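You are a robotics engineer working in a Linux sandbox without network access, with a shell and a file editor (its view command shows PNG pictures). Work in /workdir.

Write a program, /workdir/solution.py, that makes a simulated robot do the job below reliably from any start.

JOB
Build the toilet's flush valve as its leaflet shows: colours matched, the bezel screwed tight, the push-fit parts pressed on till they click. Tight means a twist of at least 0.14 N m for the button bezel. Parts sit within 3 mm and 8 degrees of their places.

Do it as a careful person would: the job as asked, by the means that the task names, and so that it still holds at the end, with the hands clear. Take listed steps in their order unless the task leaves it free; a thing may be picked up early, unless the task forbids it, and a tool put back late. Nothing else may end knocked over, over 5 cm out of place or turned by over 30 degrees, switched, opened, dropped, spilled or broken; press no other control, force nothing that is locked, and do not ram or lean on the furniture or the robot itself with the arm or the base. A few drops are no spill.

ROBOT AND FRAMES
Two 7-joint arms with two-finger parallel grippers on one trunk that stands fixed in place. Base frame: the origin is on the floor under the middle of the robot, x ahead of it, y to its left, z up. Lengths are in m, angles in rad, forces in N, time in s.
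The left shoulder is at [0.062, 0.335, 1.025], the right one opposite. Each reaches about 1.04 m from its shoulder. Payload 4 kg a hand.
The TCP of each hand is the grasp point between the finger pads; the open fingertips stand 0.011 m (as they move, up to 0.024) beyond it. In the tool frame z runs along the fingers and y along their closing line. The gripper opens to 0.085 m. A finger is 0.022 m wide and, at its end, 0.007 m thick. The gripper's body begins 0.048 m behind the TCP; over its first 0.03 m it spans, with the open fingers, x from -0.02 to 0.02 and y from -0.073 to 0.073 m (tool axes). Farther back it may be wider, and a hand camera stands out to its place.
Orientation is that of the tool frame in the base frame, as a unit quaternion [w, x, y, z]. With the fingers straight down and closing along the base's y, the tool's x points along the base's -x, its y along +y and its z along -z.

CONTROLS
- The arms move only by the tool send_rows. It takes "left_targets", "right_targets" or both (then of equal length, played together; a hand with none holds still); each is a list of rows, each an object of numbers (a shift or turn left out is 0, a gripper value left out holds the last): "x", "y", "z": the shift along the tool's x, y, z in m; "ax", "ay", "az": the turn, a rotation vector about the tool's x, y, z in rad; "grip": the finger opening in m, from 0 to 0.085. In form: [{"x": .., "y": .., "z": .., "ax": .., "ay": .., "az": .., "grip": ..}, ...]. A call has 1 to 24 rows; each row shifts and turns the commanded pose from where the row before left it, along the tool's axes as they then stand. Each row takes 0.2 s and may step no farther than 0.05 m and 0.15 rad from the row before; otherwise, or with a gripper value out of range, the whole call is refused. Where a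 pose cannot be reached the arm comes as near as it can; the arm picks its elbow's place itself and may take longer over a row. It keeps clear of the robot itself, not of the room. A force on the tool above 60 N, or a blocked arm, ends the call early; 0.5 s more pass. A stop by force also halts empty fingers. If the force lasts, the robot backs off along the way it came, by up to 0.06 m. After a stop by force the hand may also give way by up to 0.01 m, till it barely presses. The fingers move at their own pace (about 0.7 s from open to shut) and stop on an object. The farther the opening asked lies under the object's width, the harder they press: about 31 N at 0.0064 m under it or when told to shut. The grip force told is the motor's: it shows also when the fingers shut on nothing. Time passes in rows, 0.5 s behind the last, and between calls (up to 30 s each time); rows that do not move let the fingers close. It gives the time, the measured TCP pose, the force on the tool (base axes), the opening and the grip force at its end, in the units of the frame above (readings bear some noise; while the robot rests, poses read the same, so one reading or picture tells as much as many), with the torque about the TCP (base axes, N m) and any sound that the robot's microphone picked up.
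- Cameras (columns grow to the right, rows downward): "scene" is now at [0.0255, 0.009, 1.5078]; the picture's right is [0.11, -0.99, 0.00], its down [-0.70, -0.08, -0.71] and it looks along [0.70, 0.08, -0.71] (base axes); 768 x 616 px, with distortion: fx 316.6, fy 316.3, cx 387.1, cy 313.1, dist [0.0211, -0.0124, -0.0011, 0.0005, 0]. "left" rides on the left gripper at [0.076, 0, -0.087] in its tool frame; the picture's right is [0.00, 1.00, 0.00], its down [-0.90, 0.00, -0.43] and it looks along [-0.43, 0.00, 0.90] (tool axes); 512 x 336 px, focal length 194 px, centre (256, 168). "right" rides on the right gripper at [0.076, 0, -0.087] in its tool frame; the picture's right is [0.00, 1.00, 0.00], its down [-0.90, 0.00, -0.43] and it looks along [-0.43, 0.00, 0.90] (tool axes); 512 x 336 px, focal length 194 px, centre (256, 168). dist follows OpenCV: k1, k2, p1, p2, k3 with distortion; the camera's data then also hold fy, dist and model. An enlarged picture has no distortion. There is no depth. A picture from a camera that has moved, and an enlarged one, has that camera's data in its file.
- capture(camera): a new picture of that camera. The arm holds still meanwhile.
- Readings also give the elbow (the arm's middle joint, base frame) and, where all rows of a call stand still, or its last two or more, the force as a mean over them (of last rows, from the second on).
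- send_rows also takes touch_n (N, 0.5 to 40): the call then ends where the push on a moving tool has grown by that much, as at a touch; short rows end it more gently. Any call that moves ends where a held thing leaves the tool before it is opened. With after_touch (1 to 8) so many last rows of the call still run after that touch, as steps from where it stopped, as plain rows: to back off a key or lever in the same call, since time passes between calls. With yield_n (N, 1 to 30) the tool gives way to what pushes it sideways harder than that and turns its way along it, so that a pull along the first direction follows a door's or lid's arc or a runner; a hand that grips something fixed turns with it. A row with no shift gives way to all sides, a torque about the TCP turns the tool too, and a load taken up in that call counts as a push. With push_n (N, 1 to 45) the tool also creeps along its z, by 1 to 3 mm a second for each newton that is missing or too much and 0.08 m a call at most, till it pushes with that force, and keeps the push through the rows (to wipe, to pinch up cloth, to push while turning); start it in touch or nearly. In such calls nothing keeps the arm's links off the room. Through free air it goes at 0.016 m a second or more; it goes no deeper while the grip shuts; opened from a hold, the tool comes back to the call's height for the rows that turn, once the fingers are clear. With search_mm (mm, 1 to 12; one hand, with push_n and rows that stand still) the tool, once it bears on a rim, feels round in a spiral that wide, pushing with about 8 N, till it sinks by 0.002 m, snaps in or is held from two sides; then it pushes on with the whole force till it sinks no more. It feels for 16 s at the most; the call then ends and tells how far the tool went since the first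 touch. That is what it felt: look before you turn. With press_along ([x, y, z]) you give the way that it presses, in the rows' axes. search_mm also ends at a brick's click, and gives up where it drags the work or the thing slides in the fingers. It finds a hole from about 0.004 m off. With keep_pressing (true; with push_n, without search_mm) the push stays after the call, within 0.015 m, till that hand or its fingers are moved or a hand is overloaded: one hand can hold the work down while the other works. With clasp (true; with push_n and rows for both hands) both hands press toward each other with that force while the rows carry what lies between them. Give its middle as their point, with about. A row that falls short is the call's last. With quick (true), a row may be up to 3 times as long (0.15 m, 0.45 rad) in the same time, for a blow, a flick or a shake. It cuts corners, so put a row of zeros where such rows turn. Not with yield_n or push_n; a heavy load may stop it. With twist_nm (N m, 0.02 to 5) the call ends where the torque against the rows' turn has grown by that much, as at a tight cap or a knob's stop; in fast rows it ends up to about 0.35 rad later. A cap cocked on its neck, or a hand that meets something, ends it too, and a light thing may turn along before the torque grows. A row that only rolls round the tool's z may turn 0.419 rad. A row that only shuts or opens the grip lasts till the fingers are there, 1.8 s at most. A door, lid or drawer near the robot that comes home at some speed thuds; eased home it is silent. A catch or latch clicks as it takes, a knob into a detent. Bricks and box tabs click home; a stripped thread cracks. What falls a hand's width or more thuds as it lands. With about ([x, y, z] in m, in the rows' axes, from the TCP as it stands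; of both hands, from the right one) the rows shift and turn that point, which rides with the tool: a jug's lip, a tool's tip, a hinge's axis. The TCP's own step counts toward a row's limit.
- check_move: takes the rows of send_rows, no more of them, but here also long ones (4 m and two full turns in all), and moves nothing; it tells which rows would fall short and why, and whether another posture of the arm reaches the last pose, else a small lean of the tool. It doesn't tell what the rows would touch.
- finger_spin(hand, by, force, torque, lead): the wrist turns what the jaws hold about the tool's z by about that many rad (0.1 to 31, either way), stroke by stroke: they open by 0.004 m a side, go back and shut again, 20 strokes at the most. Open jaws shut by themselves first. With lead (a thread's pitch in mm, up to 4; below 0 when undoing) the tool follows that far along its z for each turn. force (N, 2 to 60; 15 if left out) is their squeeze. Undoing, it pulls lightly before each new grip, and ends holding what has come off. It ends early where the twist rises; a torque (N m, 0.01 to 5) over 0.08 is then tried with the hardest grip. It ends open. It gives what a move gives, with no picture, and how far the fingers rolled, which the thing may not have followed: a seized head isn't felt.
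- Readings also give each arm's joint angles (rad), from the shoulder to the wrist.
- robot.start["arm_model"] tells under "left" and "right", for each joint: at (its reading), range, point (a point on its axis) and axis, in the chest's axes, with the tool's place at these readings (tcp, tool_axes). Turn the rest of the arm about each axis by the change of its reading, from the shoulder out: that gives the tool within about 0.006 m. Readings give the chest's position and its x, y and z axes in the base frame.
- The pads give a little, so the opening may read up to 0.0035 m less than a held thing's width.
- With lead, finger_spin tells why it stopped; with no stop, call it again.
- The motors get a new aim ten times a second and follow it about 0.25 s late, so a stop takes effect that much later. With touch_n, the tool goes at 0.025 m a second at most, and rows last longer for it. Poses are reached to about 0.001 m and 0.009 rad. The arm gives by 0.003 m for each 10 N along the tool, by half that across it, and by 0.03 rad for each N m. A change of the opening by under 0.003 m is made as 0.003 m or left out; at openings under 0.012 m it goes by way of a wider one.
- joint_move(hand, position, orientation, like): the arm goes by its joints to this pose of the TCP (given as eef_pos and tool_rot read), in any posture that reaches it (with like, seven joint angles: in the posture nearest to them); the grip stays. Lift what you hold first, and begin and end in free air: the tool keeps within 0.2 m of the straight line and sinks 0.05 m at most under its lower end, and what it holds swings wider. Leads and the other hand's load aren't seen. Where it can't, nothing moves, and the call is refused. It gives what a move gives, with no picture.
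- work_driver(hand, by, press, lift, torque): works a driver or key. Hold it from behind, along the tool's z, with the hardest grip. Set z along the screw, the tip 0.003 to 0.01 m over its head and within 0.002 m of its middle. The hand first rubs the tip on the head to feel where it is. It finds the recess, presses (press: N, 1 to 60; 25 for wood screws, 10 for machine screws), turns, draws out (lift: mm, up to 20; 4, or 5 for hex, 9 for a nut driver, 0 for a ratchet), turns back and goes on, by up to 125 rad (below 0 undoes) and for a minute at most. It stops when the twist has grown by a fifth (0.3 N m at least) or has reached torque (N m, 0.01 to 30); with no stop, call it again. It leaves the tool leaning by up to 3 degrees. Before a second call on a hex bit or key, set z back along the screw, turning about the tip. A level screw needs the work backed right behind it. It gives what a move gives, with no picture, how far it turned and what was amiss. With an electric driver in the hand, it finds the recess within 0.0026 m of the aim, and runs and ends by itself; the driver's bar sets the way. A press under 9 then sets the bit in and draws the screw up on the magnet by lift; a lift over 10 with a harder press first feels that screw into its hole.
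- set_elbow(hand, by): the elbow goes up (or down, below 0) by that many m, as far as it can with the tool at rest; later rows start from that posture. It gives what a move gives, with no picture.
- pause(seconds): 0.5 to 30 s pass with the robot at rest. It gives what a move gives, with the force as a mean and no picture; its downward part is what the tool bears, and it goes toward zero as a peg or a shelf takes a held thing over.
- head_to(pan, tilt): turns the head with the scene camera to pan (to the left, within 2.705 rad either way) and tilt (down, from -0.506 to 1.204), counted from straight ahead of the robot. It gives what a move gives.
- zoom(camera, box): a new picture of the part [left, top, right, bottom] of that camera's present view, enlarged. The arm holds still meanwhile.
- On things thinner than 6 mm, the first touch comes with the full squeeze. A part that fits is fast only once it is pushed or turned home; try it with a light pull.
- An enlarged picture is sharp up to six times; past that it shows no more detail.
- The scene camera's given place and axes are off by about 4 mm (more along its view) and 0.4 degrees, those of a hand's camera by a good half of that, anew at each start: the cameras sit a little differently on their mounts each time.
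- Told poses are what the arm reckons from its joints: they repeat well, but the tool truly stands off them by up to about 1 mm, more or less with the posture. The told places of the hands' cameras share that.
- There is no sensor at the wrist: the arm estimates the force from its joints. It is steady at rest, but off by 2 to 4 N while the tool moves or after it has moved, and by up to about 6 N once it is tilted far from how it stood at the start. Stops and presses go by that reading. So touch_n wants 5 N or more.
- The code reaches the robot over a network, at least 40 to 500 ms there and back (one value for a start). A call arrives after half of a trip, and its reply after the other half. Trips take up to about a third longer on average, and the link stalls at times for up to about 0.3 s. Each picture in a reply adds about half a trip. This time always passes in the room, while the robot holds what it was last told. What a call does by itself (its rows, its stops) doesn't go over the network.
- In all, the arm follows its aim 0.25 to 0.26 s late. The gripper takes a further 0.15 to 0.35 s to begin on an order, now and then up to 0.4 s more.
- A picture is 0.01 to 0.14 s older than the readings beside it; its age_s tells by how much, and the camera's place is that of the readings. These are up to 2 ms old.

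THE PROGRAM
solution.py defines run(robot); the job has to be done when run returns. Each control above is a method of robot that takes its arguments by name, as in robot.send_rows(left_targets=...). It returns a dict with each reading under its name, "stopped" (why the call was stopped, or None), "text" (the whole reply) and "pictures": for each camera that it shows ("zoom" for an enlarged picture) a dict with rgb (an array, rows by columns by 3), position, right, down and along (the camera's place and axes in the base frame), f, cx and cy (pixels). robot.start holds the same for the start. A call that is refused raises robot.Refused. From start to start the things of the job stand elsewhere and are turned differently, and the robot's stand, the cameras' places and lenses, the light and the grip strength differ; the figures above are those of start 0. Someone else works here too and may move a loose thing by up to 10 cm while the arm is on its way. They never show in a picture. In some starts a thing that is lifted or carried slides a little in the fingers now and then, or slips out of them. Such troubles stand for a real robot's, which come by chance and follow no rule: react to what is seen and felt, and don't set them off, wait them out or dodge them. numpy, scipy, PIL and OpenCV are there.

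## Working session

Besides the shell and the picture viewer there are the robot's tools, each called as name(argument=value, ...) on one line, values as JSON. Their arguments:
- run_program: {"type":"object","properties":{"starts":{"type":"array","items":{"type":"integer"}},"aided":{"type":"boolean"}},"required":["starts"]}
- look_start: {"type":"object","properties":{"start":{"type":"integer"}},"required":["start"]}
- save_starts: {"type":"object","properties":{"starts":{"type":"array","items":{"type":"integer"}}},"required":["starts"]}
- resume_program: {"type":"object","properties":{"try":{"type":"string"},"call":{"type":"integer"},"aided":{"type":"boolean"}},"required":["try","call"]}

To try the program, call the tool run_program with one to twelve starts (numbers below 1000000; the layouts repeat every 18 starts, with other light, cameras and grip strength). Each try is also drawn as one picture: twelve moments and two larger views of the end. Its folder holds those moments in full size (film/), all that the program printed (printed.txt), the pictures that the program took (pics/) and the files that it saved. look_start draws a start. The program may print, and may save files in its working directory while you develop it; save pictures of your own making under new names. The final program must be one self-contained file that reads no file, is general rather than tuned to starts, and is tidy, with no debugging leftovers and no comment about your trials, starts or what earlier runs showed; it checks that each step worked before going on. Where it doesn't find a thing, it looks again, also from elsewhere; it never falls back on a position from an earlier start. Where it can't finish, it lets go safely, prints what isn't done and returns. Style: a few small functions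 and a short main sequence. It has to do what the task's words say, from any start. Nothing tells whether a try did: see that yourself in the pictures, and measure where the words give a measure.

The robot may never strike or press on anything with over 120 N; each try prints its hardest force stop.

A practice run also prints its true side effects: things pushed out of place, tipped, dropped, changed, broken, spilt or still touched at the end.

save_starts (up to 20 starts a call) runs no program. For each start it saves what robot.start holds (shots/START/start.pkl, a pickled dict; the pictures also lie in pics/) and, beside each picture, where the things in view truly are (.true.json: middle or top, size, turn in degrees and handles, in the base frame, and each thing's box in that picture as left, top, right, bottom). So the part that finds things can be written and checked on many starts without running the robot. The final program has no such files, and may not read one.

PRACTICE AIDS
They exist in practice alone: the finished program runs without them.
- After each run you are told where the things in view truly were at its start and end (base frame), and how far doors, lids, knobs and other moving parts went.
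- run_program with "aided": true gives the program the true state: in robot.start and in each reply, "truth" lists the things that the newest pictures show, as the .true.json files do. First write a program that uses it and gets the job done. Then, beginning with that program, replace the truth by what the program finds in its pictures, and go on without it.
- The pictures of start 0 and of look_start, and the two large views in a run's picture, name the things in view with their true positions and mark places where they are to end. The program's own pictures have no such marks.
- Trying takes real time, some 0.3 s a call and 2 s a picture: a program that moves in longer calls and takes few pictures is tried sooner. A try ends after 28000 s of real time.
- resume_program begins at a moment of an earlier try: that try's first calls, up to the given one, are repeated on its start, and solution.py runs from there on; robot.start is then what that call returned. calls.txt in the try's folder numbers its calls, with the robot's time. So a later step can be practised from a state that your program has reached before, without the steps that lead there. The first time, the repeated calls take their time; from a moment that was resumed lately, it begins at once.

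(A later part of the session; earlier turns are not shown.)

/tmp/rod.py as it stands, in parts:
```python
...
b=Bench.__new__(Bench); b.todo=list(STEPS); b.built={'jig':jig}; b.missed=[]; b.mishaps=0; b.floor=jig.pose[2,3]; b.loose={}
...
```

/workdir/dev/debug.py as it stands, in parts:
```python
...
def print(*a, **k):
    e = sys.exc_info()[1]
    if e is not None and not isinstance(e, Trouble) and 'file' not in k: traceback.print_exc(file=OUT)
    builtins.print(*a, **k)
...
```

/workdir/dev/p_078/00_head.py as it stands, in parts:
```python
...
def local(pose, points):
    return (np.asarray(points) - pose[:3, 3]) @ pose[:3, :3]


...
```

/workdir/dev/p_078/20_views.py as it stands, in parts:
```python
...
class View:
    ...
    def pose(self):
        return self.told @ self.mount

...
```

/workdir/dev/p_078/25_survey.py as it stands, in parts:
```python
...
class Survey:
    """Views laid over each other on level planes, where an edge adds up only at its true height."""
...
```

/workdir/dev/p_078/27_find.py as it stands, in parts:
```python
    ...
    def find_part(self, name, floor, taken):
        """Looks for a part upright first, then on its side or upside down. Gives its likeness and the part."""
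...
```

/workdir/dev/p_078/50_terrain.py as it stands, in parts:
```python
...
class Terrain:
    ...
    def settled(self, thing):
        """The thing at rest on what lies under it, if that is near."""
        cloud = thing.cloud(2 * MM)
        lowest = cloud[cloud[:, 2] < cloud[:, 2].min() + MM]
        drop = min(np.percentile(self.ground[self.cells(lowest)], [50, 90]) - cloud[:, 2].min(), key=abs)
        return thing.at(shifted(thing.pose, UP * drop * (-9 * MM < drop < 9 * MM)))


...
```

```bash
cd /workdir && cat dev/p/00_head.py dev/p/15_tables.py dev/p/27_find.py; OMP_NUM_THREADS=1 python /tmp/rod.py
```

```text
"""Builds the toilet's flush valve on its jig, in the order of the leaflet.

Every part is a turned shape. It is found by matching its edges in the hand cameras' pictures,
taken with a grip that is planned clear of its surroundings, lined up on the jig by eye, pressed
home by force and then looked at again. Lengths are in m, except in the shape tables (mm).
"""
import itertools
import re
from contextlib import suppress
from dataclasses import dataclass
from functools import cache, cached_property, lru_cache, partial
from operator import itemgetter

import cv2
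import numpy as np
from scipy.spatial.transform import Rotation

MM = 0.001
MM_AND_DEGREES = np.repeat([MM, np.pi / 180], 3)
UP = np.array([0.0, 0.0, 1.0])
PLAY = 6 * MM  # how much wider than a part the fingers open
first = itemgetter(0)


class Trouble(Exception):
    """A step did not go as it should."""


# ------------------------------------------------------------------------------------ geometry

def frame(place=(0, 0, 0), axes=np.eye(3)):
    """A pose, or many."""
    pose = np.zeros((*np.broadcast_shapes(np.shape(place)[:-1], np.shape(axes)[:-2]), 4, 4))
    pose[..., :3, :3], pose[..., :3, 3], pose[..., 3, 3] = axes, place, 1
    return pose


def turn(vector):
    return Rotation.from_rotvec(vector).as_matrix()


def carry(pose, points):
    return np.asarray(points) @ pose[:3, :3].T + pose[:3, 3]


def local(pose, points):
    return (np.asarray(points) - pose[:3, 3]) @ pose[:3, :3]


def shifted(pose, by):
    return frame(pose[..., :3, 3] + by, pose[..., :3, :3])


def raised(pose, by):
    return shifted(pose, np.multiply.outer(by, UP))


def distance(pose, other):
    return np.linalg.norm((pose - other)[..., :3, 3], axis=-1)


def unit(vectors):
    return vectors / (np.linalg.norm(vectors, axis=-1, keepdims=True) + 1e-12)


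def wrap(angle):
    return (angle + np.pi) % (2 * np.pi) - np.pi


def heading(vector):
    return np.arctan2(vector[..., 1], vector[..., 0])


def tilt(pose):
    return np.arccos(np.clip(pose[2, 2], -1, 1))


def aim(yaw, lean, roll=0.0):
    """Tool axes: fingers down, camera side toward yaw, then leant so that the camera side rises."""
    return turn([0, 0, yaw]) @ turn([roll, 0, 0]) @ turn([0, -lean, 0]) @ np.diag([1.0, -1, -1])


def aim_angles(axes):
    yaw, roll, pitch = Rotation.from_matrix(axes @ np.diag([1.0, -1, -1])).as_euler("ZXY")
    return np.array([yaw, -pitch, roll])


def dot(colour, inner, outer, at):
    return Turned(colour, [inner, 0, outer, 0, outer, 0.01, inner, 0.01], at)


def tray(colour, *pegs):
    """A tray with pegs, each as (x, y, radius, top)."""
    return [Block(colour, (-96, -126, 0), (96, 126, 4)),
            *(Rim(None, (x, -130, 0), (x + 3.5, 130, 13.5)) for x in (-100, 96.5)),
            *(Rim(None, (-100, y, 0), (100, y + 3.5, 13.5)) for y in (-130, 126.5)),
            *(Turned(None, [0, 4, r, 4, r, top, 0, top], (x, y, 0)) for x, y, r, top in pegs)]


def guide_rod(colour, y):
    return Turned(colour, [0, 30, 2.8, 30, 2.85, 88, 2.3, 88, 2.2, 96.7, 0, 97], (-70, y, 0))


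def push_rod(colour):
    return [Turned(colour, [0, 0, 2, 0, 2.8, 0.8, 2.8, 28, 6, 28, 6, 38.8, 4.8, 40, 0, 40])]


def button(colour, r, mark):
    return [Turned(None, [0, 12, 6.3, 12, 6.3, 0, r, 0, r, 19, r - 1, 20, 0, 20]), dot(colour, 0, mark, (0, 0, 20))]


def float_body(colour, h):
    return [Turned(colour, [3.8, 1.2, 5, 0, 16, 0, 18, 2, 18, h - 2, 16, h, 5, h, 3.8, h - 1.2])]


JIG = [Turned("white", [0, 14, 40.3, 14, 40.3, 21.4, 36, 23, 36.1, 30.2, 25, 30.2, 25, 36.4, 22.8, 36.5, 23.1, 30,
                        5.1, 30, 5.1, 78.5, 3, 80, 0, 80]),
       Turned("white", [7.7, 14, 18, 14, 18, 29.7, 11, 30.2, 11, 45.4, 7.7, 46], (80, 0, 0)),
       guide_rod("blue", 28), guide_rod("green", -28),
       Block("white", (-88, -46, 14), (-52, 46, 30)), Block("white", (-52, -12, 14), (64, 12, 26)),
       Block("tan", (-115, -70, 0), (115, 70, 14))]
BESIDE_TUBE = MM * np.array([(x, y, 14) for x in (55, 80, 105) for y in (-50, -35, 35, 50)])  # on the jig's plate
TRAYS = [tray("blue", (50, -85, 10.5, 24), (-50, -85, 12, 13)),
         tray("grey", (60, 90, 7.5, 22), (55, -30, 6.5, 28), (55, -90, 6.5, 28))]
SHAPES = {
    "washer": [Turned("red", [5.7, 1, 6.5, 0, 21.5, 0, 21.6, 4.4, 20.8, 5, 6.4, 5, 5.6, 4])],
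    "piston": [Turned("grey", [5.7, 0, 21, 0, 21, 3, 12.05, 3, 12.05, 81, 11, 82, 5.6, 82])],
    "cage": [Turned("white", [25.3, 1.5, 26.5, 0, 29.1, 0, 29.1, 100, 26.5, 100, 25.5, 98.5])],
    "head": [Turned("black", [0, 0, 24.4, 0, 25, 1, 25, 8, 28.5, 8, 28.5, 20, 24.5, 20, 24.5, 33, 23.5, 34, 0, 34]),
             dot("blue", 4.5, 8.55, (-10.7, 0, 34)), dot("green", 4.5, 8.55, (13.3, 0, 34))],
    "bezel": [Turned(None, [25, 0, 29.05, 0, 29.05, 16.8, 27.55, 18, 25.35, 18, 24.8, 17.4])],
    "blue rod": push_rod("blue"), "green rod": push_rod("green"),
    "large button": button("blue", 12.5, 5.6), "small button": button("green", 9, 4.1),
    "blue float": float_body("blue", 44), "green float": float_body("green", 30),
    "stop": [Turned("orange", [0, 9, 2.6, 9, 2.6, 0.2, 7.85, 0.2, 7.85, 12.8, 0, 12.8])],
    "tube": [Turned("white", [11.3, 1.2, 12.4, 0, 14.6, 0, 14.6, 95, 12.4, 95, 11.3, 93.8])],
    "funnel": [Turned("yellow", [8, 0, 11, 0, 11, 10, 15, 10, 21, 25, 21, 36, 18.4, 36, 18.4, 25, 8, 13])],
}
CAGE_WINDOWS = [Turned(None, [28.6, -0.3, 29.1, 0, 28.6, 0.3], (0, 0, edge)) for edge in (12, 37.5)]
GRIPS = {  # bands to hold a part by, the best first: bottom, top, width
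    "washer": [(0, 5, 42)], "piston": [(30, 82, 23.4)], "cage": [(40, 100, 57)], "head": [(8, 20, 57)],
    "bezel": [(0, 18, 57)], "blue rod": [(28, 39, 12), (12, 28, 5.6)], "green rod": [(28, 39, 12), (12, 28, 5.6)],
    "large button": [(0, 19, 25)], "small button": [(0, 19, 18)], "blue float": [(2, 42, 36)],
    "green float": [(2, 28, 36)], "stop": [(0, 12, 16)], "tube": [(0, 95, 28)], "funnel": [(25, 36, 42)],
}
EITHER_WAY_UP = {"washer", "blue float", "green float", "tube"}


@dataclass(frozen=True)
class Step:
    """A step of the leaflet (mm, N). The part meets what it goes onto at mouth over its seat."""
    part: str
    onto: str
    seat: tuple
    mouth: float
    enters: float = 2.5   # once it has sunk this far past the mouth, it is on its way
    slides: float = 0     # from this far over its seat it slides home by itself
    click: int = 0        # the most that a push fit is pressed with
    fingers: float = 0    # how far apart the fingers press on its top
    wobbly: bool = False  # it does not stand on its seat till it has clicked

    @property
    def name(self):
        return self.part if self.part != "stop" else f"stop of the {'blue' if self.seat[1] > 0 else 'green'} float"


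STEPS = [Step("washer", "jig", (0, 0, 30), 50, slides=20, fingers=24),
         Step("piston", "jig", (0, 0, 35), 45, slides=10, fingers=10),
         Step("cage", "jig", (0, 0, 30), 6.5, click=40, fingers=46),
         Step("head", "cage", (0, 0, 92), 8, click=38),
         Step("bezel", "head", (0, 0, 20), 14, enters=5.5),
         Step("blue rod", "head", (-10.7, 0, 6), 28, slides=20),
         Step("green rod", "head", (13.3, 0, 6), 28, slides=20),
         Step("large button", "blue rod", (0, 0, 28), 12, click=22, wobbly=True),
         Step("small button", "green rod", (0, 0, 28), 12, click=22, wobbly=True),
         Step("blue float", "jig", (-70, 28, 30), 67, slides=50, fingers=18),
         Step("green float", "jig", (-70, -28, 30), 67, slides=50, fingers=18),
         Step("stop", "jig", (-70, 28, 88), 9, click=22, wobbly=True),
         Step("stop", "jig", (-70, -28, 88), 9, click=22, wobbly=True),
         Step("tube", "jig", (80, 0, 30), 16, click=34, fingers=20),
         Step("funnel", "tube", (0, 0, 85), 10, click=34, fingers=33)]
SEATED = 2.5 * MM               # how far over its seat a part may seem to be
PITCH, THREAD = 2 * MM, 6 * MM  # of the bezel
HEAD_LEAD = np.radians(5.5)     # the head goes on this far anticlockwise; the tight bezel takes it back
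HEAD_LIMIT = np.radians(7)      # how far the head may end off its heading

    def find_standing(self, shapes, floor, yaws, rise):
        guesses = [Thing(shapes, frame(UP * floor, turn(UP * yaw))) for yaw in np.radians(yaws)]
        likely, thing = self.find(guesses, [4, 4, rise, 0, 0, 4])
        if likely < 0.05:
            raise Trouble("the jig and the trays are not all to be seen")
        return thing

    def find_part(self, name, floor, taken):
        """Looks for a part upright first, then on its side or upside down. Gives its likeness and the part."""
        headings, spin, best = np.arange(0, 360, 10), 10 * (name == "head"), (0, None)
        upright = [(way, 0, rise) for way in (headings if spin else [0]) for rise in (1, 4, 8, 13, 18, 30)]
        lying = [(way, 90, rise) for way in headings for rise in (2, 8, 15, 30)]
        inverted = [(0, 180, rise) for rise in (1, 4, 8, 15, 30)]
        askew = [(way, lean, 2) for way in headings for lean in (30, 60, 75, 105, 120)]
        for poses, turns, credit in (upright, [0, 0, spin], 1.15), (lying, [9, 9, 9], 1), \
                (inverted, [0, 0, 0], 0.9), (askew, [9, 9, 9], 0.9):
            guesses = [resting(SHAPES[name], turn(UP * np.radians(way)) @ turn([0, np.radians(lean), 0]),
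                               floor + rise * MM) for way, lean, rise in poses]
            likely, part = self.find(guesses, [3, 3, 4, *turns], taken)
            best = max(best, (likely * credit, part), key=first)
            if best[0] > 0.5:
                break
        return best

    def right_way_round(self, name, part):
        """Settles which end is the top, where the outline does not tell."""
        if name == "cage" and tilt(part.pose) > 1:
            views = self.best_views(part)
            return max(part, part.flipped(), key=lambda way: likeness(Thing(CAGE_WINDOWS, way.pose), views, [part]))
        return part.flipped() if name in EITHER_WAY_UP and part.pose[:3, 2] @ [-0.5, 0, 1] < 0 else part


def resting(shapes, axes, floor):
    thing = Thing(shapes, frame(axes=axes))
    return thing.at(shifted(thing.pose, UP * (floor - thing.cloud().min(0)[2]) - thing.middle * [1, 1, 0]))
[0.63805883 0.05415235 0.82753002] 98.35583596600718
cage [0.7115 0.4552 0.004 ] 0
tube [0.6995 0.2649 0.004 ] 0
head [0.5882 0.4485 0.004 ] 0
piston [0.6826 0.3599 0.004 ] 0
bezel [0.6088 0.3553 0.004 ] 0
funnel [ 0.7239 -0.197   0.004 ] 0
blue float [ 0.613  -0.1801  0.004 ] 0
green float [ 0.6092 -0.2591  0.004 ] 0
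washer [0.6222 0.2785 0.013 ] 0
large button [ 0.5821 -0.3696  0.004 ] 0
small button [ 0.6859 -0.3346  0.004 ] 0
blue rod [ 0.7193 -0.3191  0.0049] 0
green rod [ 0.571  -0.3103  0.0135] 0
stop of the blue float [ 0.6743 -0.2684  0.0038] 0
stop of the green float [ 0.6536 -0.1316 -0.0002] 0
```

```bash
cd /workdir && grep -n "class Rim" -A12 dev/p/10_shapes.py; grep -n "class Thing" -A45 dev/p/10_shapes.py; cat >> /tmp/rod.py <<'E'
s=Survey(views,b.built.values())
for n in 'green rod','blue rod':
    l,p=s.find_part(n,b.floor,[t for k,t in b.loose.items() if k.name!=n]+[jig]); print(n,l,p.pose[:3,3]-[0,0,b.floor], local(b.trays[1].pose,p.pose[:3,3]))
E
OMP_NUM_THREADS=1 python /tmp/rod.py | tail -2
```

```text
98:class Rim(Block):
99-    """A thin wall that gives the edges of its top."""
100-
101-    def edges(self, eye):
102-        points, out = self.skin(8 * MM)
103-        keep = (out[:, 2] > 0) & (np.count_nonzero(out, axis=1) == 2)
104-        return points[keep], unit(np.cross(UP, out[keep])), out[keep]
105-
106-
107-@dataclass
108-class Thing:
109-    """Shapes at a pose."""
110-    shapes: list
108:class Thing:
109-    """Shapes at a pose."""
110-    shapes: list
111-    pose: np.ndarray
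112-
113-    def at(self, pose):
114-        return Thing(self.shapes, pose)
115-
116-    @cached_property
117-    def middle(self):
118-        return self.cloud(8 * MM).mean(0)
119-
120-    def moved(self, move, about):
121-        """The thing after a shift and a turn that are given in the frame about."""
122-        return self.at(about @ frame(move[:3], turn(move[3:])) @ np.linalg.inv(about) @ self.pose)
123-
124-    def flipped(self):
125-        """The same thing, end over end."""
126-        length = local(self.pose, self.cloud())[:, 2].max()
127-        return self.at(self.pose @ frame(UP * length, turn([0, np.pi, 0])))
128-
129-    def apart(self, other):
130-        """How far this thing's middle or ends lie from the other's."""
131-        return np.linalg.norm(self.cloud(20 * MM) - other.cloud(20 * MM), axis=1).max()
132-
133-    def hides(self, points, eye):
134-        points, eye = local(self.pose, points), local(self.pose, eye)
135-        return np.any([shape.hides(points, eye) for shape in self.shapes], 0)
136-
137-    def shows(self, points, out, eye, screens):
138-        points = points + 0.3 * MM * out
139-        return ~np.any([thing.hides(points, eye) for thing in (self, *screens)], 0)
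140-
141-    def edges(self, eye, screens=()):
142-        found = [shape.edges(local(self.pose, eye)) for shape in self.shapes]
143-        points, along, out = (np.concatenate(each) @ self.pose[:3, :3].T for each in zip(*found))
144-        points += self.pose[:3, 3]
145-        seen = self.shows(points, out, eye, screens)
146-        return points[seen], along[seen]
147-
148-    def patches(self, eye, gap, screens=()):
149-        """Visible surface points that face the eye, by colour."""
150-        found = {}
151-        for shape in self.shapes:
152-            if shape.colour:
153-                points, out = shape.skin(gap)
green rod 0.5302493155391832 [ 0.57102092 -0.31032301  0.00546516] [-0.09627704 -0.02099162  0.00546516]
blue rod 0.569987301573633 [ 0.71925078 -0.3190601   0.00494767] [ 0.0519455  -0.029852    0.00494767]
```

```bash
cd /workdir && sed -i 's/np.percentile(self.ground\[self.cells(lowest)\], \[50, 90\])/np.percentile(self.ground[self.cells(lowest)], [10, 50, 90])/' dev/p/50_terrain.py && grep -n "percentile" dev/p/50_terrain.py && OMP_NUM_THREADS=1 python /tmp/rod.py | head -17 && cat dev/p/*.py > solution.py && awk 'length>120' solution.py && python -m pyflakes solution.py 2>&1 | head; python -c "import solution"; cp solution.py dev/final_079.py; rm -rf dev/p_079; cp -r dev/p dev/p_079; python - <<'E'
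used=set(list(range(18))+list(range(19,27))+list(range(29,36))+[42,48,52,59,63,66,68,70,77,84,102,103,104]+[1001*k for k in range(1,11)]+[11016,12025,13034,14043,15052,16061,17070,18079,19088,20097,21106,22115,23124,24133,25142,26151,27160,28169,29184])
for l in range(18):
    s=(30000+1000*l); s+= (l-s)%18
    print(l,s,s in used)
E
```

```text
70:        drop = min(np.percentile(self.ground[self.cells(lowest)], [10, 50, 90]) - cloud[:, 2].min(), key=abs)
[0.63805883 0.05415235 0.82753002] 98.35583596600718
cage [0.7115 0.4552 0.004 ] 0
tube [0.6995 0.2649 0.004 ] 0
head [0.5882 0.4485 0.004 ] 0
piston [0.6826 0.3599 0.004 ] 0
bezel [0.6088 0.3553 0.004 ] 0
funnel [ 0.7239 -0.197   0.004 ] 0
blue float [ 0.613  -0.1801  0.004 ] 0
green float [ 0.6092 -0.2591  0.004 ] 0
washer [0.6222 0.2785 0.013 ] 0
large button [ 0.5821 -0.3696  0.004 ] 0
small button [ 0.6859 -0.3346  0.004 ] 0
blue rod [ 0.7193 -0.3191  0.0049] 0
green rod [ 0.571  -0.3103  0.004 ] 0
stop of the blue float [ 0.6743 -0.2684  0.0038] 0
stop of the green float [ 0.6536 -0.1316 -0.0002] 0
green rod 0.5302493155391832 [ 0.57102092 -0.31032301  0.00546516] [-0.09627704 -0.02099162  0.00546516]
python3.13: No module named pyflakes
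0 30006 False
1 31015 False
2 32006 False
3 33015 False
4 34006 False
5 35015 False
6 36006 False
7 37015 False
8 38006 False
9 39015 False
10 40006 False
11 41015 False
12 42006 False
13 43015 False
14 44006 False
15 45015 False
16 46006 False
17 47015 False
```

run_program(starts=[30006,34006,39015,40006,41015])

```text
start 30006: the program ran to its end; ended at 1683 s after 1059 calls; force stops 0; side effects: none; picture: runs/079_start30006/film.png
truly, at the start (base frame, m): flush valve outlet middle [0.667, 0.155, 0.876], turned 28.0 degrees; seal washer middle [0.602, 0.363, 0.843], turned -92.0 degrees; lift piston middle [0.676, 0.433, 0.873], turned 111.0 degrees; blue float middle [0.71, -0.163, 0.854], turned -78.0 degrees; blue push rod middle [0.614, -0.22, 0.852], turned 145.0 degrees; green float middle [0.684, -0.108, 0.847], turned 4.0 degrees; green push rod middle [0.65, -0.324, 0.842], turned 146.0 degrees; valve cage middle [0.707, 0.515, 0.861], turned 140.0 degrees; valve head middle [0.608, 0.533, 0.849], turned -92.0 degrees; button bezel middle [0.605, 0.448, 0.841], turned -92.0 degrees; overflow tube middle [0.694, 0.336, 0.879], turned -119.0 degrees; overflow funnel middle [0.596, -0.081, 0.85], turned 24.0 degrees; float stop middle [0.641, -0.156, 0.838], turned 20.0 degrees; float stop middle [0.687, -0.04, 0.834], turned -19.0 degrees; large flush button middle [0.672, -0.268, 0.842], turned -95.0 degrees; small flush button middle [0.735, -0.288, 0.842], turned -158.0 degrees
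truly, at the end (base frame, m): flush valve outlet middle [0.667, 0.155, 0.876], turned 28.0 degrees; seal washer middle [0.667, 0.154, 0.86], turned -121.0 degrees; lift piston middle [0.667, 0.155, 0.904], turned 63.0 degrees; blue float middle [0.592, 0.146, 0.88], turned -19.0 degrees; blue push rod middle [0.658, 0.15, 0.976], turned 142.0 degrees; green float middle [0.618, 0.097, 0.873], turned 21.0 degrees; green push rod middle [0.68, 0.161, 0.976], turned -112.0 degrees; valve cage middle [0.667, 0.155, 0.908], turned 96.0 degrees; valve head middle [0.667, 0.154, 0.967], turned 25.0 degrees; button bezel middle [0.667, 0.154, 0.979], turned -90.0 degrees; overflow tube middle [0.737, 0.193, 0.906], turned -60.0 degrees; overflow funnel middle [0.737, 0.193, 0.959], turned 13.0 degrees; float stop middle [0.592, 0.146, 0.923], turned 90.0 degrees; float stop middle [0.618, 0.097, 0.923], turned -27.0 degrees; large flush button middle [0.658, 0.15, 0.994], turned 4.0 degrees; small flush button middle [0.68, 0.161, 0.994], turned -99.0 degrees
cage: the fingers do not hold it
The valve is built.

start 34006: the program ran to its end; ended at 1663 s after 909 calls; force stops 0; side effects: none; picture: runs/079_start34006/film.png
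truly, at the start (base frame, m): flush valve outlet middle [0.619, 0.052, 0.876], turned 85.0 degrees; seal washer middle [0.568, 0.269, 0.843], turned -87.0 degrees; lift piston middle [0.69, 0.328, 0.873], turned -56.0 degrees; blue float middle [0.595, -0.251, 0.854], turned -116.0 degrees; blue push rod middle [0.687, -0.343, 0.852], turned -50.0 degrees; green float middle [0.58, -0.131, 0.843], turned -137.0 degrees; green push rod middle [0.519, -0.318, 0.852], turned 12.0 degrees; valve cage middle [0.643, 0.449, 0.861], turned -54.0 degrees; valve head middle [0.559, 0.438, 0.849], turned -87.0 degrees; button bezel middle [0.548, 0.35, 0.841], turned -93.0 degrees; overflow tube middle [0.645, 0.261, 0.879], turned -81.0 degrees; overflow funnel middle [0.65, -0.136, 0.846], turned -105.0 degrees; float stop middle [0.596, -0.191, 0.838], turned 14.0 degrees; float stop middle [0.658, -0.227, 0.838], turned -147.0 degrees; large flush button middle [0.638, -0.394, 0.842], turned -114.0 degrees; small flush button middle [0.559, -0.314, 0.842], turned -67.0 degrees
truly, at the end (base frame, m): flush valve outlet middle [0.619, 0.051, 0.876], turned 85.0 degrees; seal washer middle [0.619, 0.052, 0.86], turned -79.0 degrees; lift piston middle [0.618, 0.052, 0.904], turned -74.0 degrees; blue float middle [0.585, -0.015, 0.88], turned -40.0 degrees; blue push rod middle [0.617, 0.041, 0.976], turned -4.0 degrees; green float middle [0.64, -0.02, 0.873], turned -38.0 degrees; green push rod middle [0.62, 0.065, 0.976], turned 139.0 degrees; valve cage middle [0.619, 0.051, 0.908], turned 73.0 degrees; valve head middle [0.619, 0.051, 0.967], turned 81.0 degrees; button bezel middle [0.619, 0.051, 0.979], turned -149.0 degrees; overflow tube middle [0.625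, 0.131, 0.906], turned -166.0 degrees; overflow funnel middle [0.625, 0.131, 0.959], turned -142.0 degrees; float stop middle [0.585, -0.016, 0.923], turned 7.0 degrees; float stop middle [0.641, -0.021, 0.923], turned -138.0 degrees; large flush button middle [0.617, 0.041, 0.994], turned -59.0 degrees; small flush button middle [0.62, 0.065, 0.994], turned -53.0 degrees
The valve is built.

start 39015: the program ran to its end; ended at 1626 s after 851 calls; force stops 0; side effects: none; picture: runs/079_start39015/film.png
truly, at the start (base frame, m): flush valve outlet middle [0.603, 0.029, 0.876], turned 73.0 degrees; seal washer middle [0.572, 0.279, 0.843], turned -89.0 degrees; lift piston middle [0.674, 0.365, 0.873], turned -89.0 degrees; blue float middle [0.596, -0.268, 0.854], turned 12.0 degrees; blue push rod middle [0.689, -0.273, 0.852], turned -118.0 degrees; green float middle [0.609, -0.2, 0.847], turned -90.0 degrees; green push rod middle [0.544, -0.38, 0.852], turned 107.0 degrees; valve cage middle [0.685, 0.438, 0.86], turned 45.0 degrees; valve head middle [0.571, 0.449, 0.849], turned -89.0 degrees; button bezel middle [0.563, 0.367, 0.841], turned 87.0 degrees; overflow tube middle [0.674, 0.28, 0.879], turned -89.0 degrees; overflow funnel middle [0.672, -0.22, 0.85], turned -28.0 degrees; float stop middle [0.552, -0.215, 0.838], turned -90.0 degrees; float stop middle [0.589, -0.131, 0.834], turned 116.0 degrees; large flush button middle [0.675, -0.399, 0.842], turned -79.0 degrees; small flush button middle [0.611, -0.375, 0.842], turned -114.0 degrees
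truly, at the end (base frame, m): flush valve outlet middle [0.604, 0.029, 0.876], turned 73.0 degrees; seal washer middle [0.603, 0.029, 0.86], turned -64.0 degrees; lift piston middle [0.604, 0.028, 0.904], turned -146.0 degrees; blue float middle [0.557, -0.03, 0.88], turned 38.0 degrees; blue push rod middle [0.6, 0.02, 0.976], turned -103.0 degrees; green float middle [0.611, -0.046, 0.873], turned 55.0 degrees; green push rod middle [0.608, 0.042, 0.976], turned -154.0 degrees; valve cage middle [0.604, 0.029, 0.908], turned 69.0 degrees; valve head middle [0.604, 0.029, 0.967], turned 70.0 degrees; button bezel middle [0.604, 0.029, 0.979], turned 32.0 degrees; overflow tube middle [0.627, 0.106, 0.906], turned 154.0 degrees; overflow funnel middle [0.627, 0.106, 0.959], turned -45.0 degrees; float stop middle [0.557, -0.03, 0.923], turned -87.0 degrees; float stop middle [0.61, -0.046, 0.923], turned 60.0 degrees; large flush button middle [0.6, 0.02, 0.994], turned 24.0 degrees; small flush button middle [0.608, 0.042, 0.994], turned 0.0 degrees
The valve is built.

start 40006: the program ran to its end; ended at 1719 s after 964 calls; force stops 0; side effects: none; picture: runs/079_start40006/film.png
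truly, at the start (base frame, m): flush valve outlet middle [0.666, 0.045, 0.876], turned 171.0 degrees; seal washer middle [0.631, 0.303, 0.843], turned -82.0 degrees; lift piston middle [0.721, 0.401, 0.873], turned -82.0 degrees; blue float middle [0.683, -0.218, 0.854], turned -111.0 degrees; blue push rod middle [0.666, -0.312, 0.852], turned 132.0 degrees; green float middle [0.659, -0.15, 0.847], turned -90.0 degrees; green push rod middle [0.753, -0.276, 0.852], turned 162.0 degrees; valve cage middle [0.692, 0.495, 0.86], turned 68.0 degrees; valve head middle [0.608, 0.471, 0.849], turned -82.0 degrees; button bezel middle [0.648, 0.388, 0.841], turned 133.0 degrees; overflow tube middle [0.732, 0.317, 0.879], turned -82.0 degrees; overflow funnel middle [0.724, -0.148, 0.85], turned -90.0 degrees; float stop middle [0.71, -0.089, 0.834], turned 141.0 degrees; float stop middle [0.602, -0.215, 0.838], turned -90.0 degrees; large flush button middle [0.603, -0.274, 0.842], turned 83.0 degrees; small flush button middle [0.692, -0.358, 0.842], turned 153.0 degrees
truly, at the end (base frame, m): flush valve outlet middle [0.666, 0.044, 0.876], turned 171.0 degrees; seal washer middle [0.666, 0.044, 0.86], turned -161.0 degrees; lift piston middle [0.665, 0.044, 0.904], turned -124.0 degrees; blue float middle [0.731, 0.006, 0.88], turned 18.0 degrees; blue push rod middle [0.676, 0.042, 0.976], turned 179.0 degrees; green float middle [0.739, 0.06, 0.873], turned -174.0 degrees; green push rod middle [0.653, 0.048, 0.976], turned -159.0 degrees; valve cage middle [0.666, 0.044, 0.908], turned 88.0 degrees; valve head middle [0.666, 0.044, 0.967], turned 167.0 degrees; button bezel middle [0.666, 0.044, 0.979], turned -160.0 degrees; overflow tube middle [0.587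, 0.057, 0.906], turned -81.0 degrees; overflow funnel middle [0.587, 0.057, 0.959], turned -70.0 degrees; float stop middle [0.731, 0.006, 0.923], turned 40.0 degrees; large flush button middle [0.676, 0.042, 0.994], turned 84.0 degrees; small flush button middle [0.653, 0.048, 0.994], turned 136.0 degrees
small button: it is not where it was seen
The valve is built.

start 41015: the program ran to its end; ended at 1365 s after 873 calls; force stops 0; side effects: none; picture: runs/079_start41015/film.png
truly, at the start (base frame, m): flush valve outlet middle [0.638, 0.054, 0.876], turned 98.0 degrees; seal washer middle [0.622, 0.279, 0.843], turned -86.0 degrees; lift piston middle [0.683, 0.36, 0.873], turned -142.0 degrees; blue float middle [0.613, -0.181, 0.854], turned 59.0 degrees; blue push rod middle [0.719, -0.32, 0.852], turned -90.0 degrees; green float middle [0.609, -0.26, 0.847], turned -149.0 degrees; green push rod middle [0.571, -0.311, 0.852], turned -16.0 degrees; valve cage middle [0.712, 0.456, 0.882], turned -86.0 degrees; valve head middle [0.588, 0.449, 0.849], turned 170.0 degrees; button bezel middle [0.609, 0.356, 0.841], turned -76.0 degrees; overflow tube middle [0.699, 0.265, 0.879], turned -92.0 degrees; overflow funnel middle [0.724, -0.198, 0.85], turned -90.0 degrees; float stop middle [0.654, -0.132, 0.834], turned -104.0 degrees; float stop middle [0.674, -0.269, 0.838], turned 117.0 degrees; large flush button middle [0.582, -0.37, 0.842], turned -134.0 degrees; small flush button middle [0.686, -0.335, 0.842], turned -12.0 degrees
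truly, at the end (base frame, m): flush valve outlet middle [0.638, 0.054, 0.876], turned 98.0 degrees; seal washer middle [0.639, 0.053, 0.86], turned 179.0 degrees; lift piston middle [0.639, 0.054, 0.904], turned -162.0 degrees; blue float middle [0.62, -0.019, 0.88], turned 97.0 degrees; blue push rod middle [0.639, 0.043, 0.976], turned -31.0 degrees; green float middle [0.676, -0.011, 0.873], turned -42.0 degrees; green push rod middle [0.637, 0.067, 0.976], turned 0.0 degrees; valve cage middle [0.638, 0.054, 0.908], turned -92.0 degrees; valve head middle [0.638, 0.054, 0.967], turned 94.0 degrees; button bezel middle [0.638, 0.054, 0.979], turned -108.0 degrees; overflow tube middle [0.627, 0.133, 0.906], turned -154.0 degrees; overflow funnel middle [0.627, 0.133, 0.959], turned -82.0 degrees; float stop middle [0.62, -0.019, 0.923], turned -135.0 degrees; float stop middle [0.676, -0.011, 0.923], turned 95.0 degrees; large flush button middle [0.639, 0.043, 0.994], turned -6.0 degrees; small flush button middle [0.637, 0.067, 0.994], turned 23.0 degrees
The valve is built.
```

```bash
cd /workdir && cmp solution.py dev/final_079.py && ls runs/079_start40006 runs/079_start40006/film | head -40; cat /tmp/lg.sh; cat /tmp/m.py; grep -c . runs/079_start40006/calls.txt; grep -n -i "click\|thud\|pop\|crack\|sound" runs/079_start40006/calls.txt | cut -c1-200 | head -40
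```

```text
runs/079_start40006:
calls.txt
film
film.png
pics
printed.txt
solution.py

runs/079_start40006/film:
00_0s.png
01_41s.png
02_94s.png
03_164s.png
04_262s.png
05_380s.png
06_587s.png
07_814s.png
08_1010s.png
09_1191s.png
10_1481s.png
11_1719s.png
#!/bin/bash
# lg.sh run from to
sed -n "/$2/,/${3:-XXXX}/p" /workdir/runs/$1/log.txt | grep -v "SHORT ..s[ct]r\|^  File\|^    [a-z~^ ]*[~^]\|^Trace\|grip<close_on\|lower<take.*tq[-0-9.]* $" | sed "s/{'touch_n': \([0-9.]*\)}/T\1/; s/  */ /g; s/like //; s/ tq[-0-9.]*//; s/; the commanded.*//" | cut -c1-${4:-170}
import sys,glob,re
from PIL import Image,ImageDraw
items=[]
for a in sys.argv[2:]:
    r,idx=a.split(':')
    fs=sorted(glob.glob(f'/workdir/runs/{r}/pics/*_zoom.png'),key=lambda f:int(re.findall(r'(\d+)_\w+\.png',f)[0]))
    items+=[(f'{r[9:]} #{i}',fs[i]) for i in eval(idx)]
c=int(sys.argv[1]); w=1600//c; h=w*336//512
W=Image.new('RGB',(w*c,h*((len(items)+c-1)//c)))
for k,(n,f) in enumerate(items):
    im=Image.open(f).convert('RGB').resize((w,h)); d=ImageDraw.Draw(im); d.rectangle((0,0,80,13),fill=0); d.text((3,1),n,fill=(255,255,0)); W.paste(im,(w*(k%c),h*(k//c)))
W.save('/tmp/a.png')
964
```

View /workdir/runs/079_start40006/film.png

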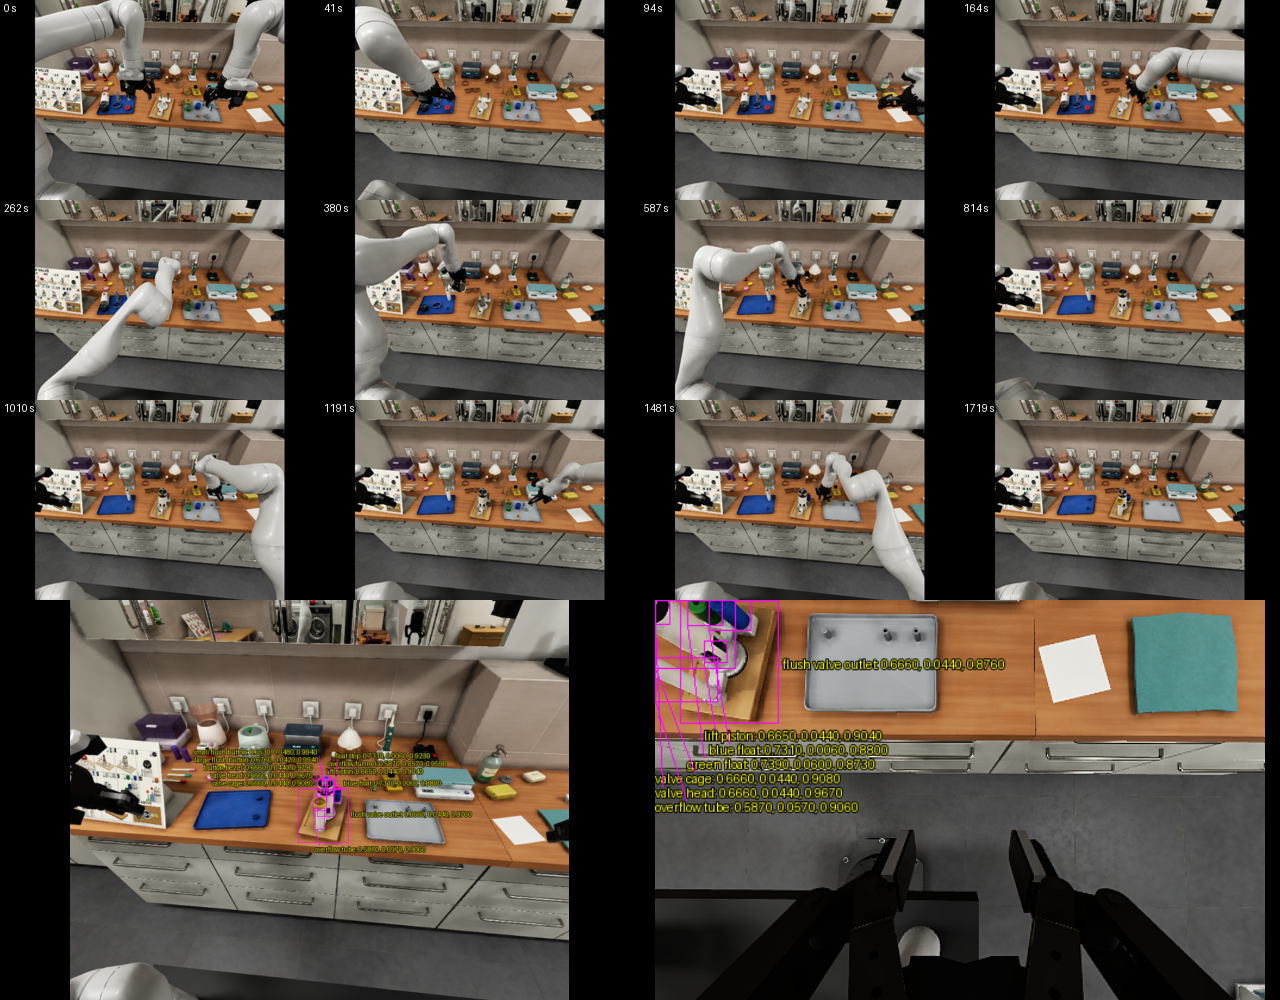

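```bash
cd /workdir && python /tmp/m.py 4 "079_start40006:[-12,-11,-10,-9,-8,-7,-2,-1]" && head -5 runs/079_start30006/calls.txt | cut -c1-220; cat runs/079_start30006/printed.txt
```

```text
1 1.1 s pause
2 1.2 s capture
3 2.4 s pause
4 2.5 s capture
5 3.6 s send_rows
cage: the fingers do not hold it
The valve is built.
```

View /tmp/a.png

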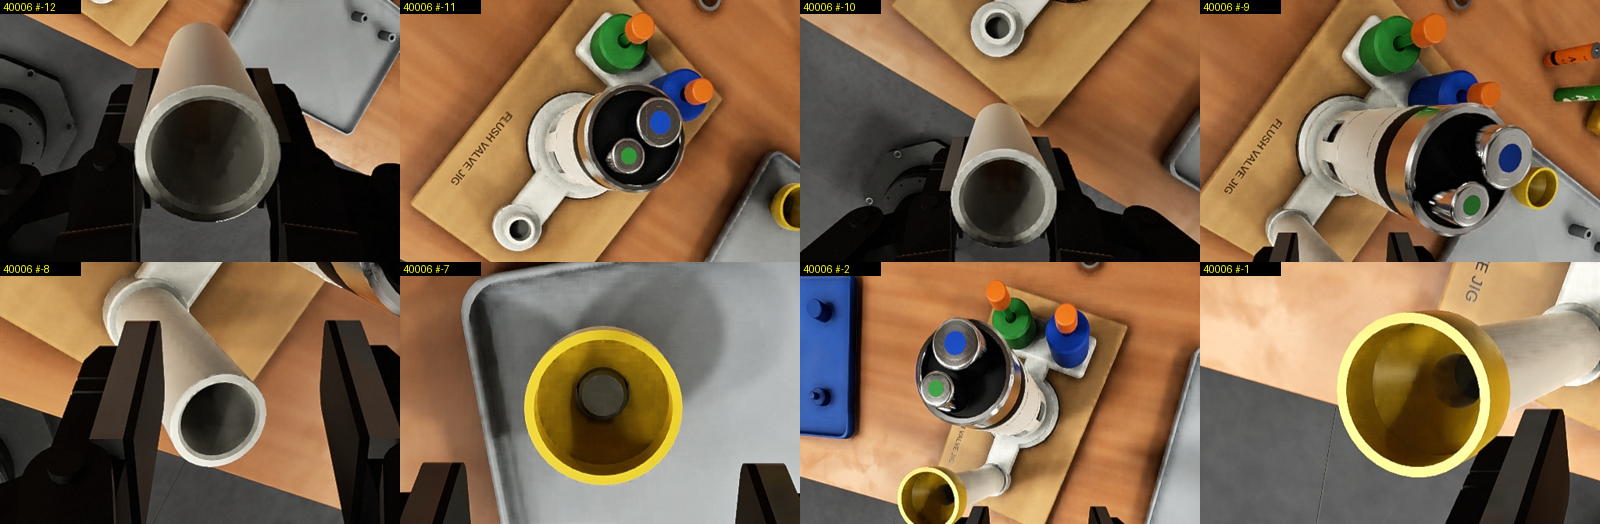

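```bash
cd /workdir && sed -n '/def close_on/,/def let_go/p' dev/p/40_arm.py; awk '$4=="zoom"{n++; printf "%d:%s ", n-1, $2}' runs/079_start30006/calls.txt | cut -c1-900; python /tmp/m.py 5 "079_start30006:list(range(42,52))"
```

```text
    def close_on(self, part, width):
        self.grip(width - 8 * MM)
        self.load, self.width = part.at(np.linalg.inv(self.pose) @ part.pose), width
        self.check_grip()

    def check_grip(self):
        if self.load and not -4.5 * MM < self.opening - self.width < 3 * MM:
            self.load = None
            raise Trouble("the fingers do not hold it")

    def let_go(self):
0:27.8 1:30.8 2:33.5 3:37.4 4:40.5 5:43.2 6:46.7 7:49.5 8:52.7 9:67.9 10:70.7 11:74.0 12:77.5 13:80.2 14:83.7 15:86.5 16:89.2 17:93.3 18:123.8 19:127.5 20:132.0 21:135.6 22:140.7 23:154.4 24:158.7 25:163.6 26:166.8 27:172.1 28:211.2 29:216.3 30:227.1 31:230.1 32:234.4 33:249.7 34:251.3 35:266.6 36:271.9 37:286.6 38:289.5 39:293.9 40:309.1 41:310.6 42:330.3 43:335.6 44:360.9 45:364.4 46:367.1 47:369.9 48:373.3 49:376.0 50:379.5 51:383.6 52:386.5 53:395.6 54:398.4 55:401.9 56:406.2 57:410.2 58:412.9 59:416.8 60:419.6 61:422.4 62:451.9 63:453.5 64:458.2 65:459.8 66:464.6 67:466.2 68:509.4 69:514.5 70:532.0 71:534.8 72:540.8 73:561.5 74:563.1 75:579.5 76:585.1 77:602.3 78:605.9 79:610.2 80:632.5 81:634.0 82:655.2 83:656.8 84:673.1 85:677.8 86:690.0 87:692.6 88:697.3 89:710.0 90:711.7 91:721.9 92:729.8 93:743.8 94:758.0 95:771.9 96:785.9 97:799.9 98:813.2 99:826.9 100:841.2 101:854.6 102:856.
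```

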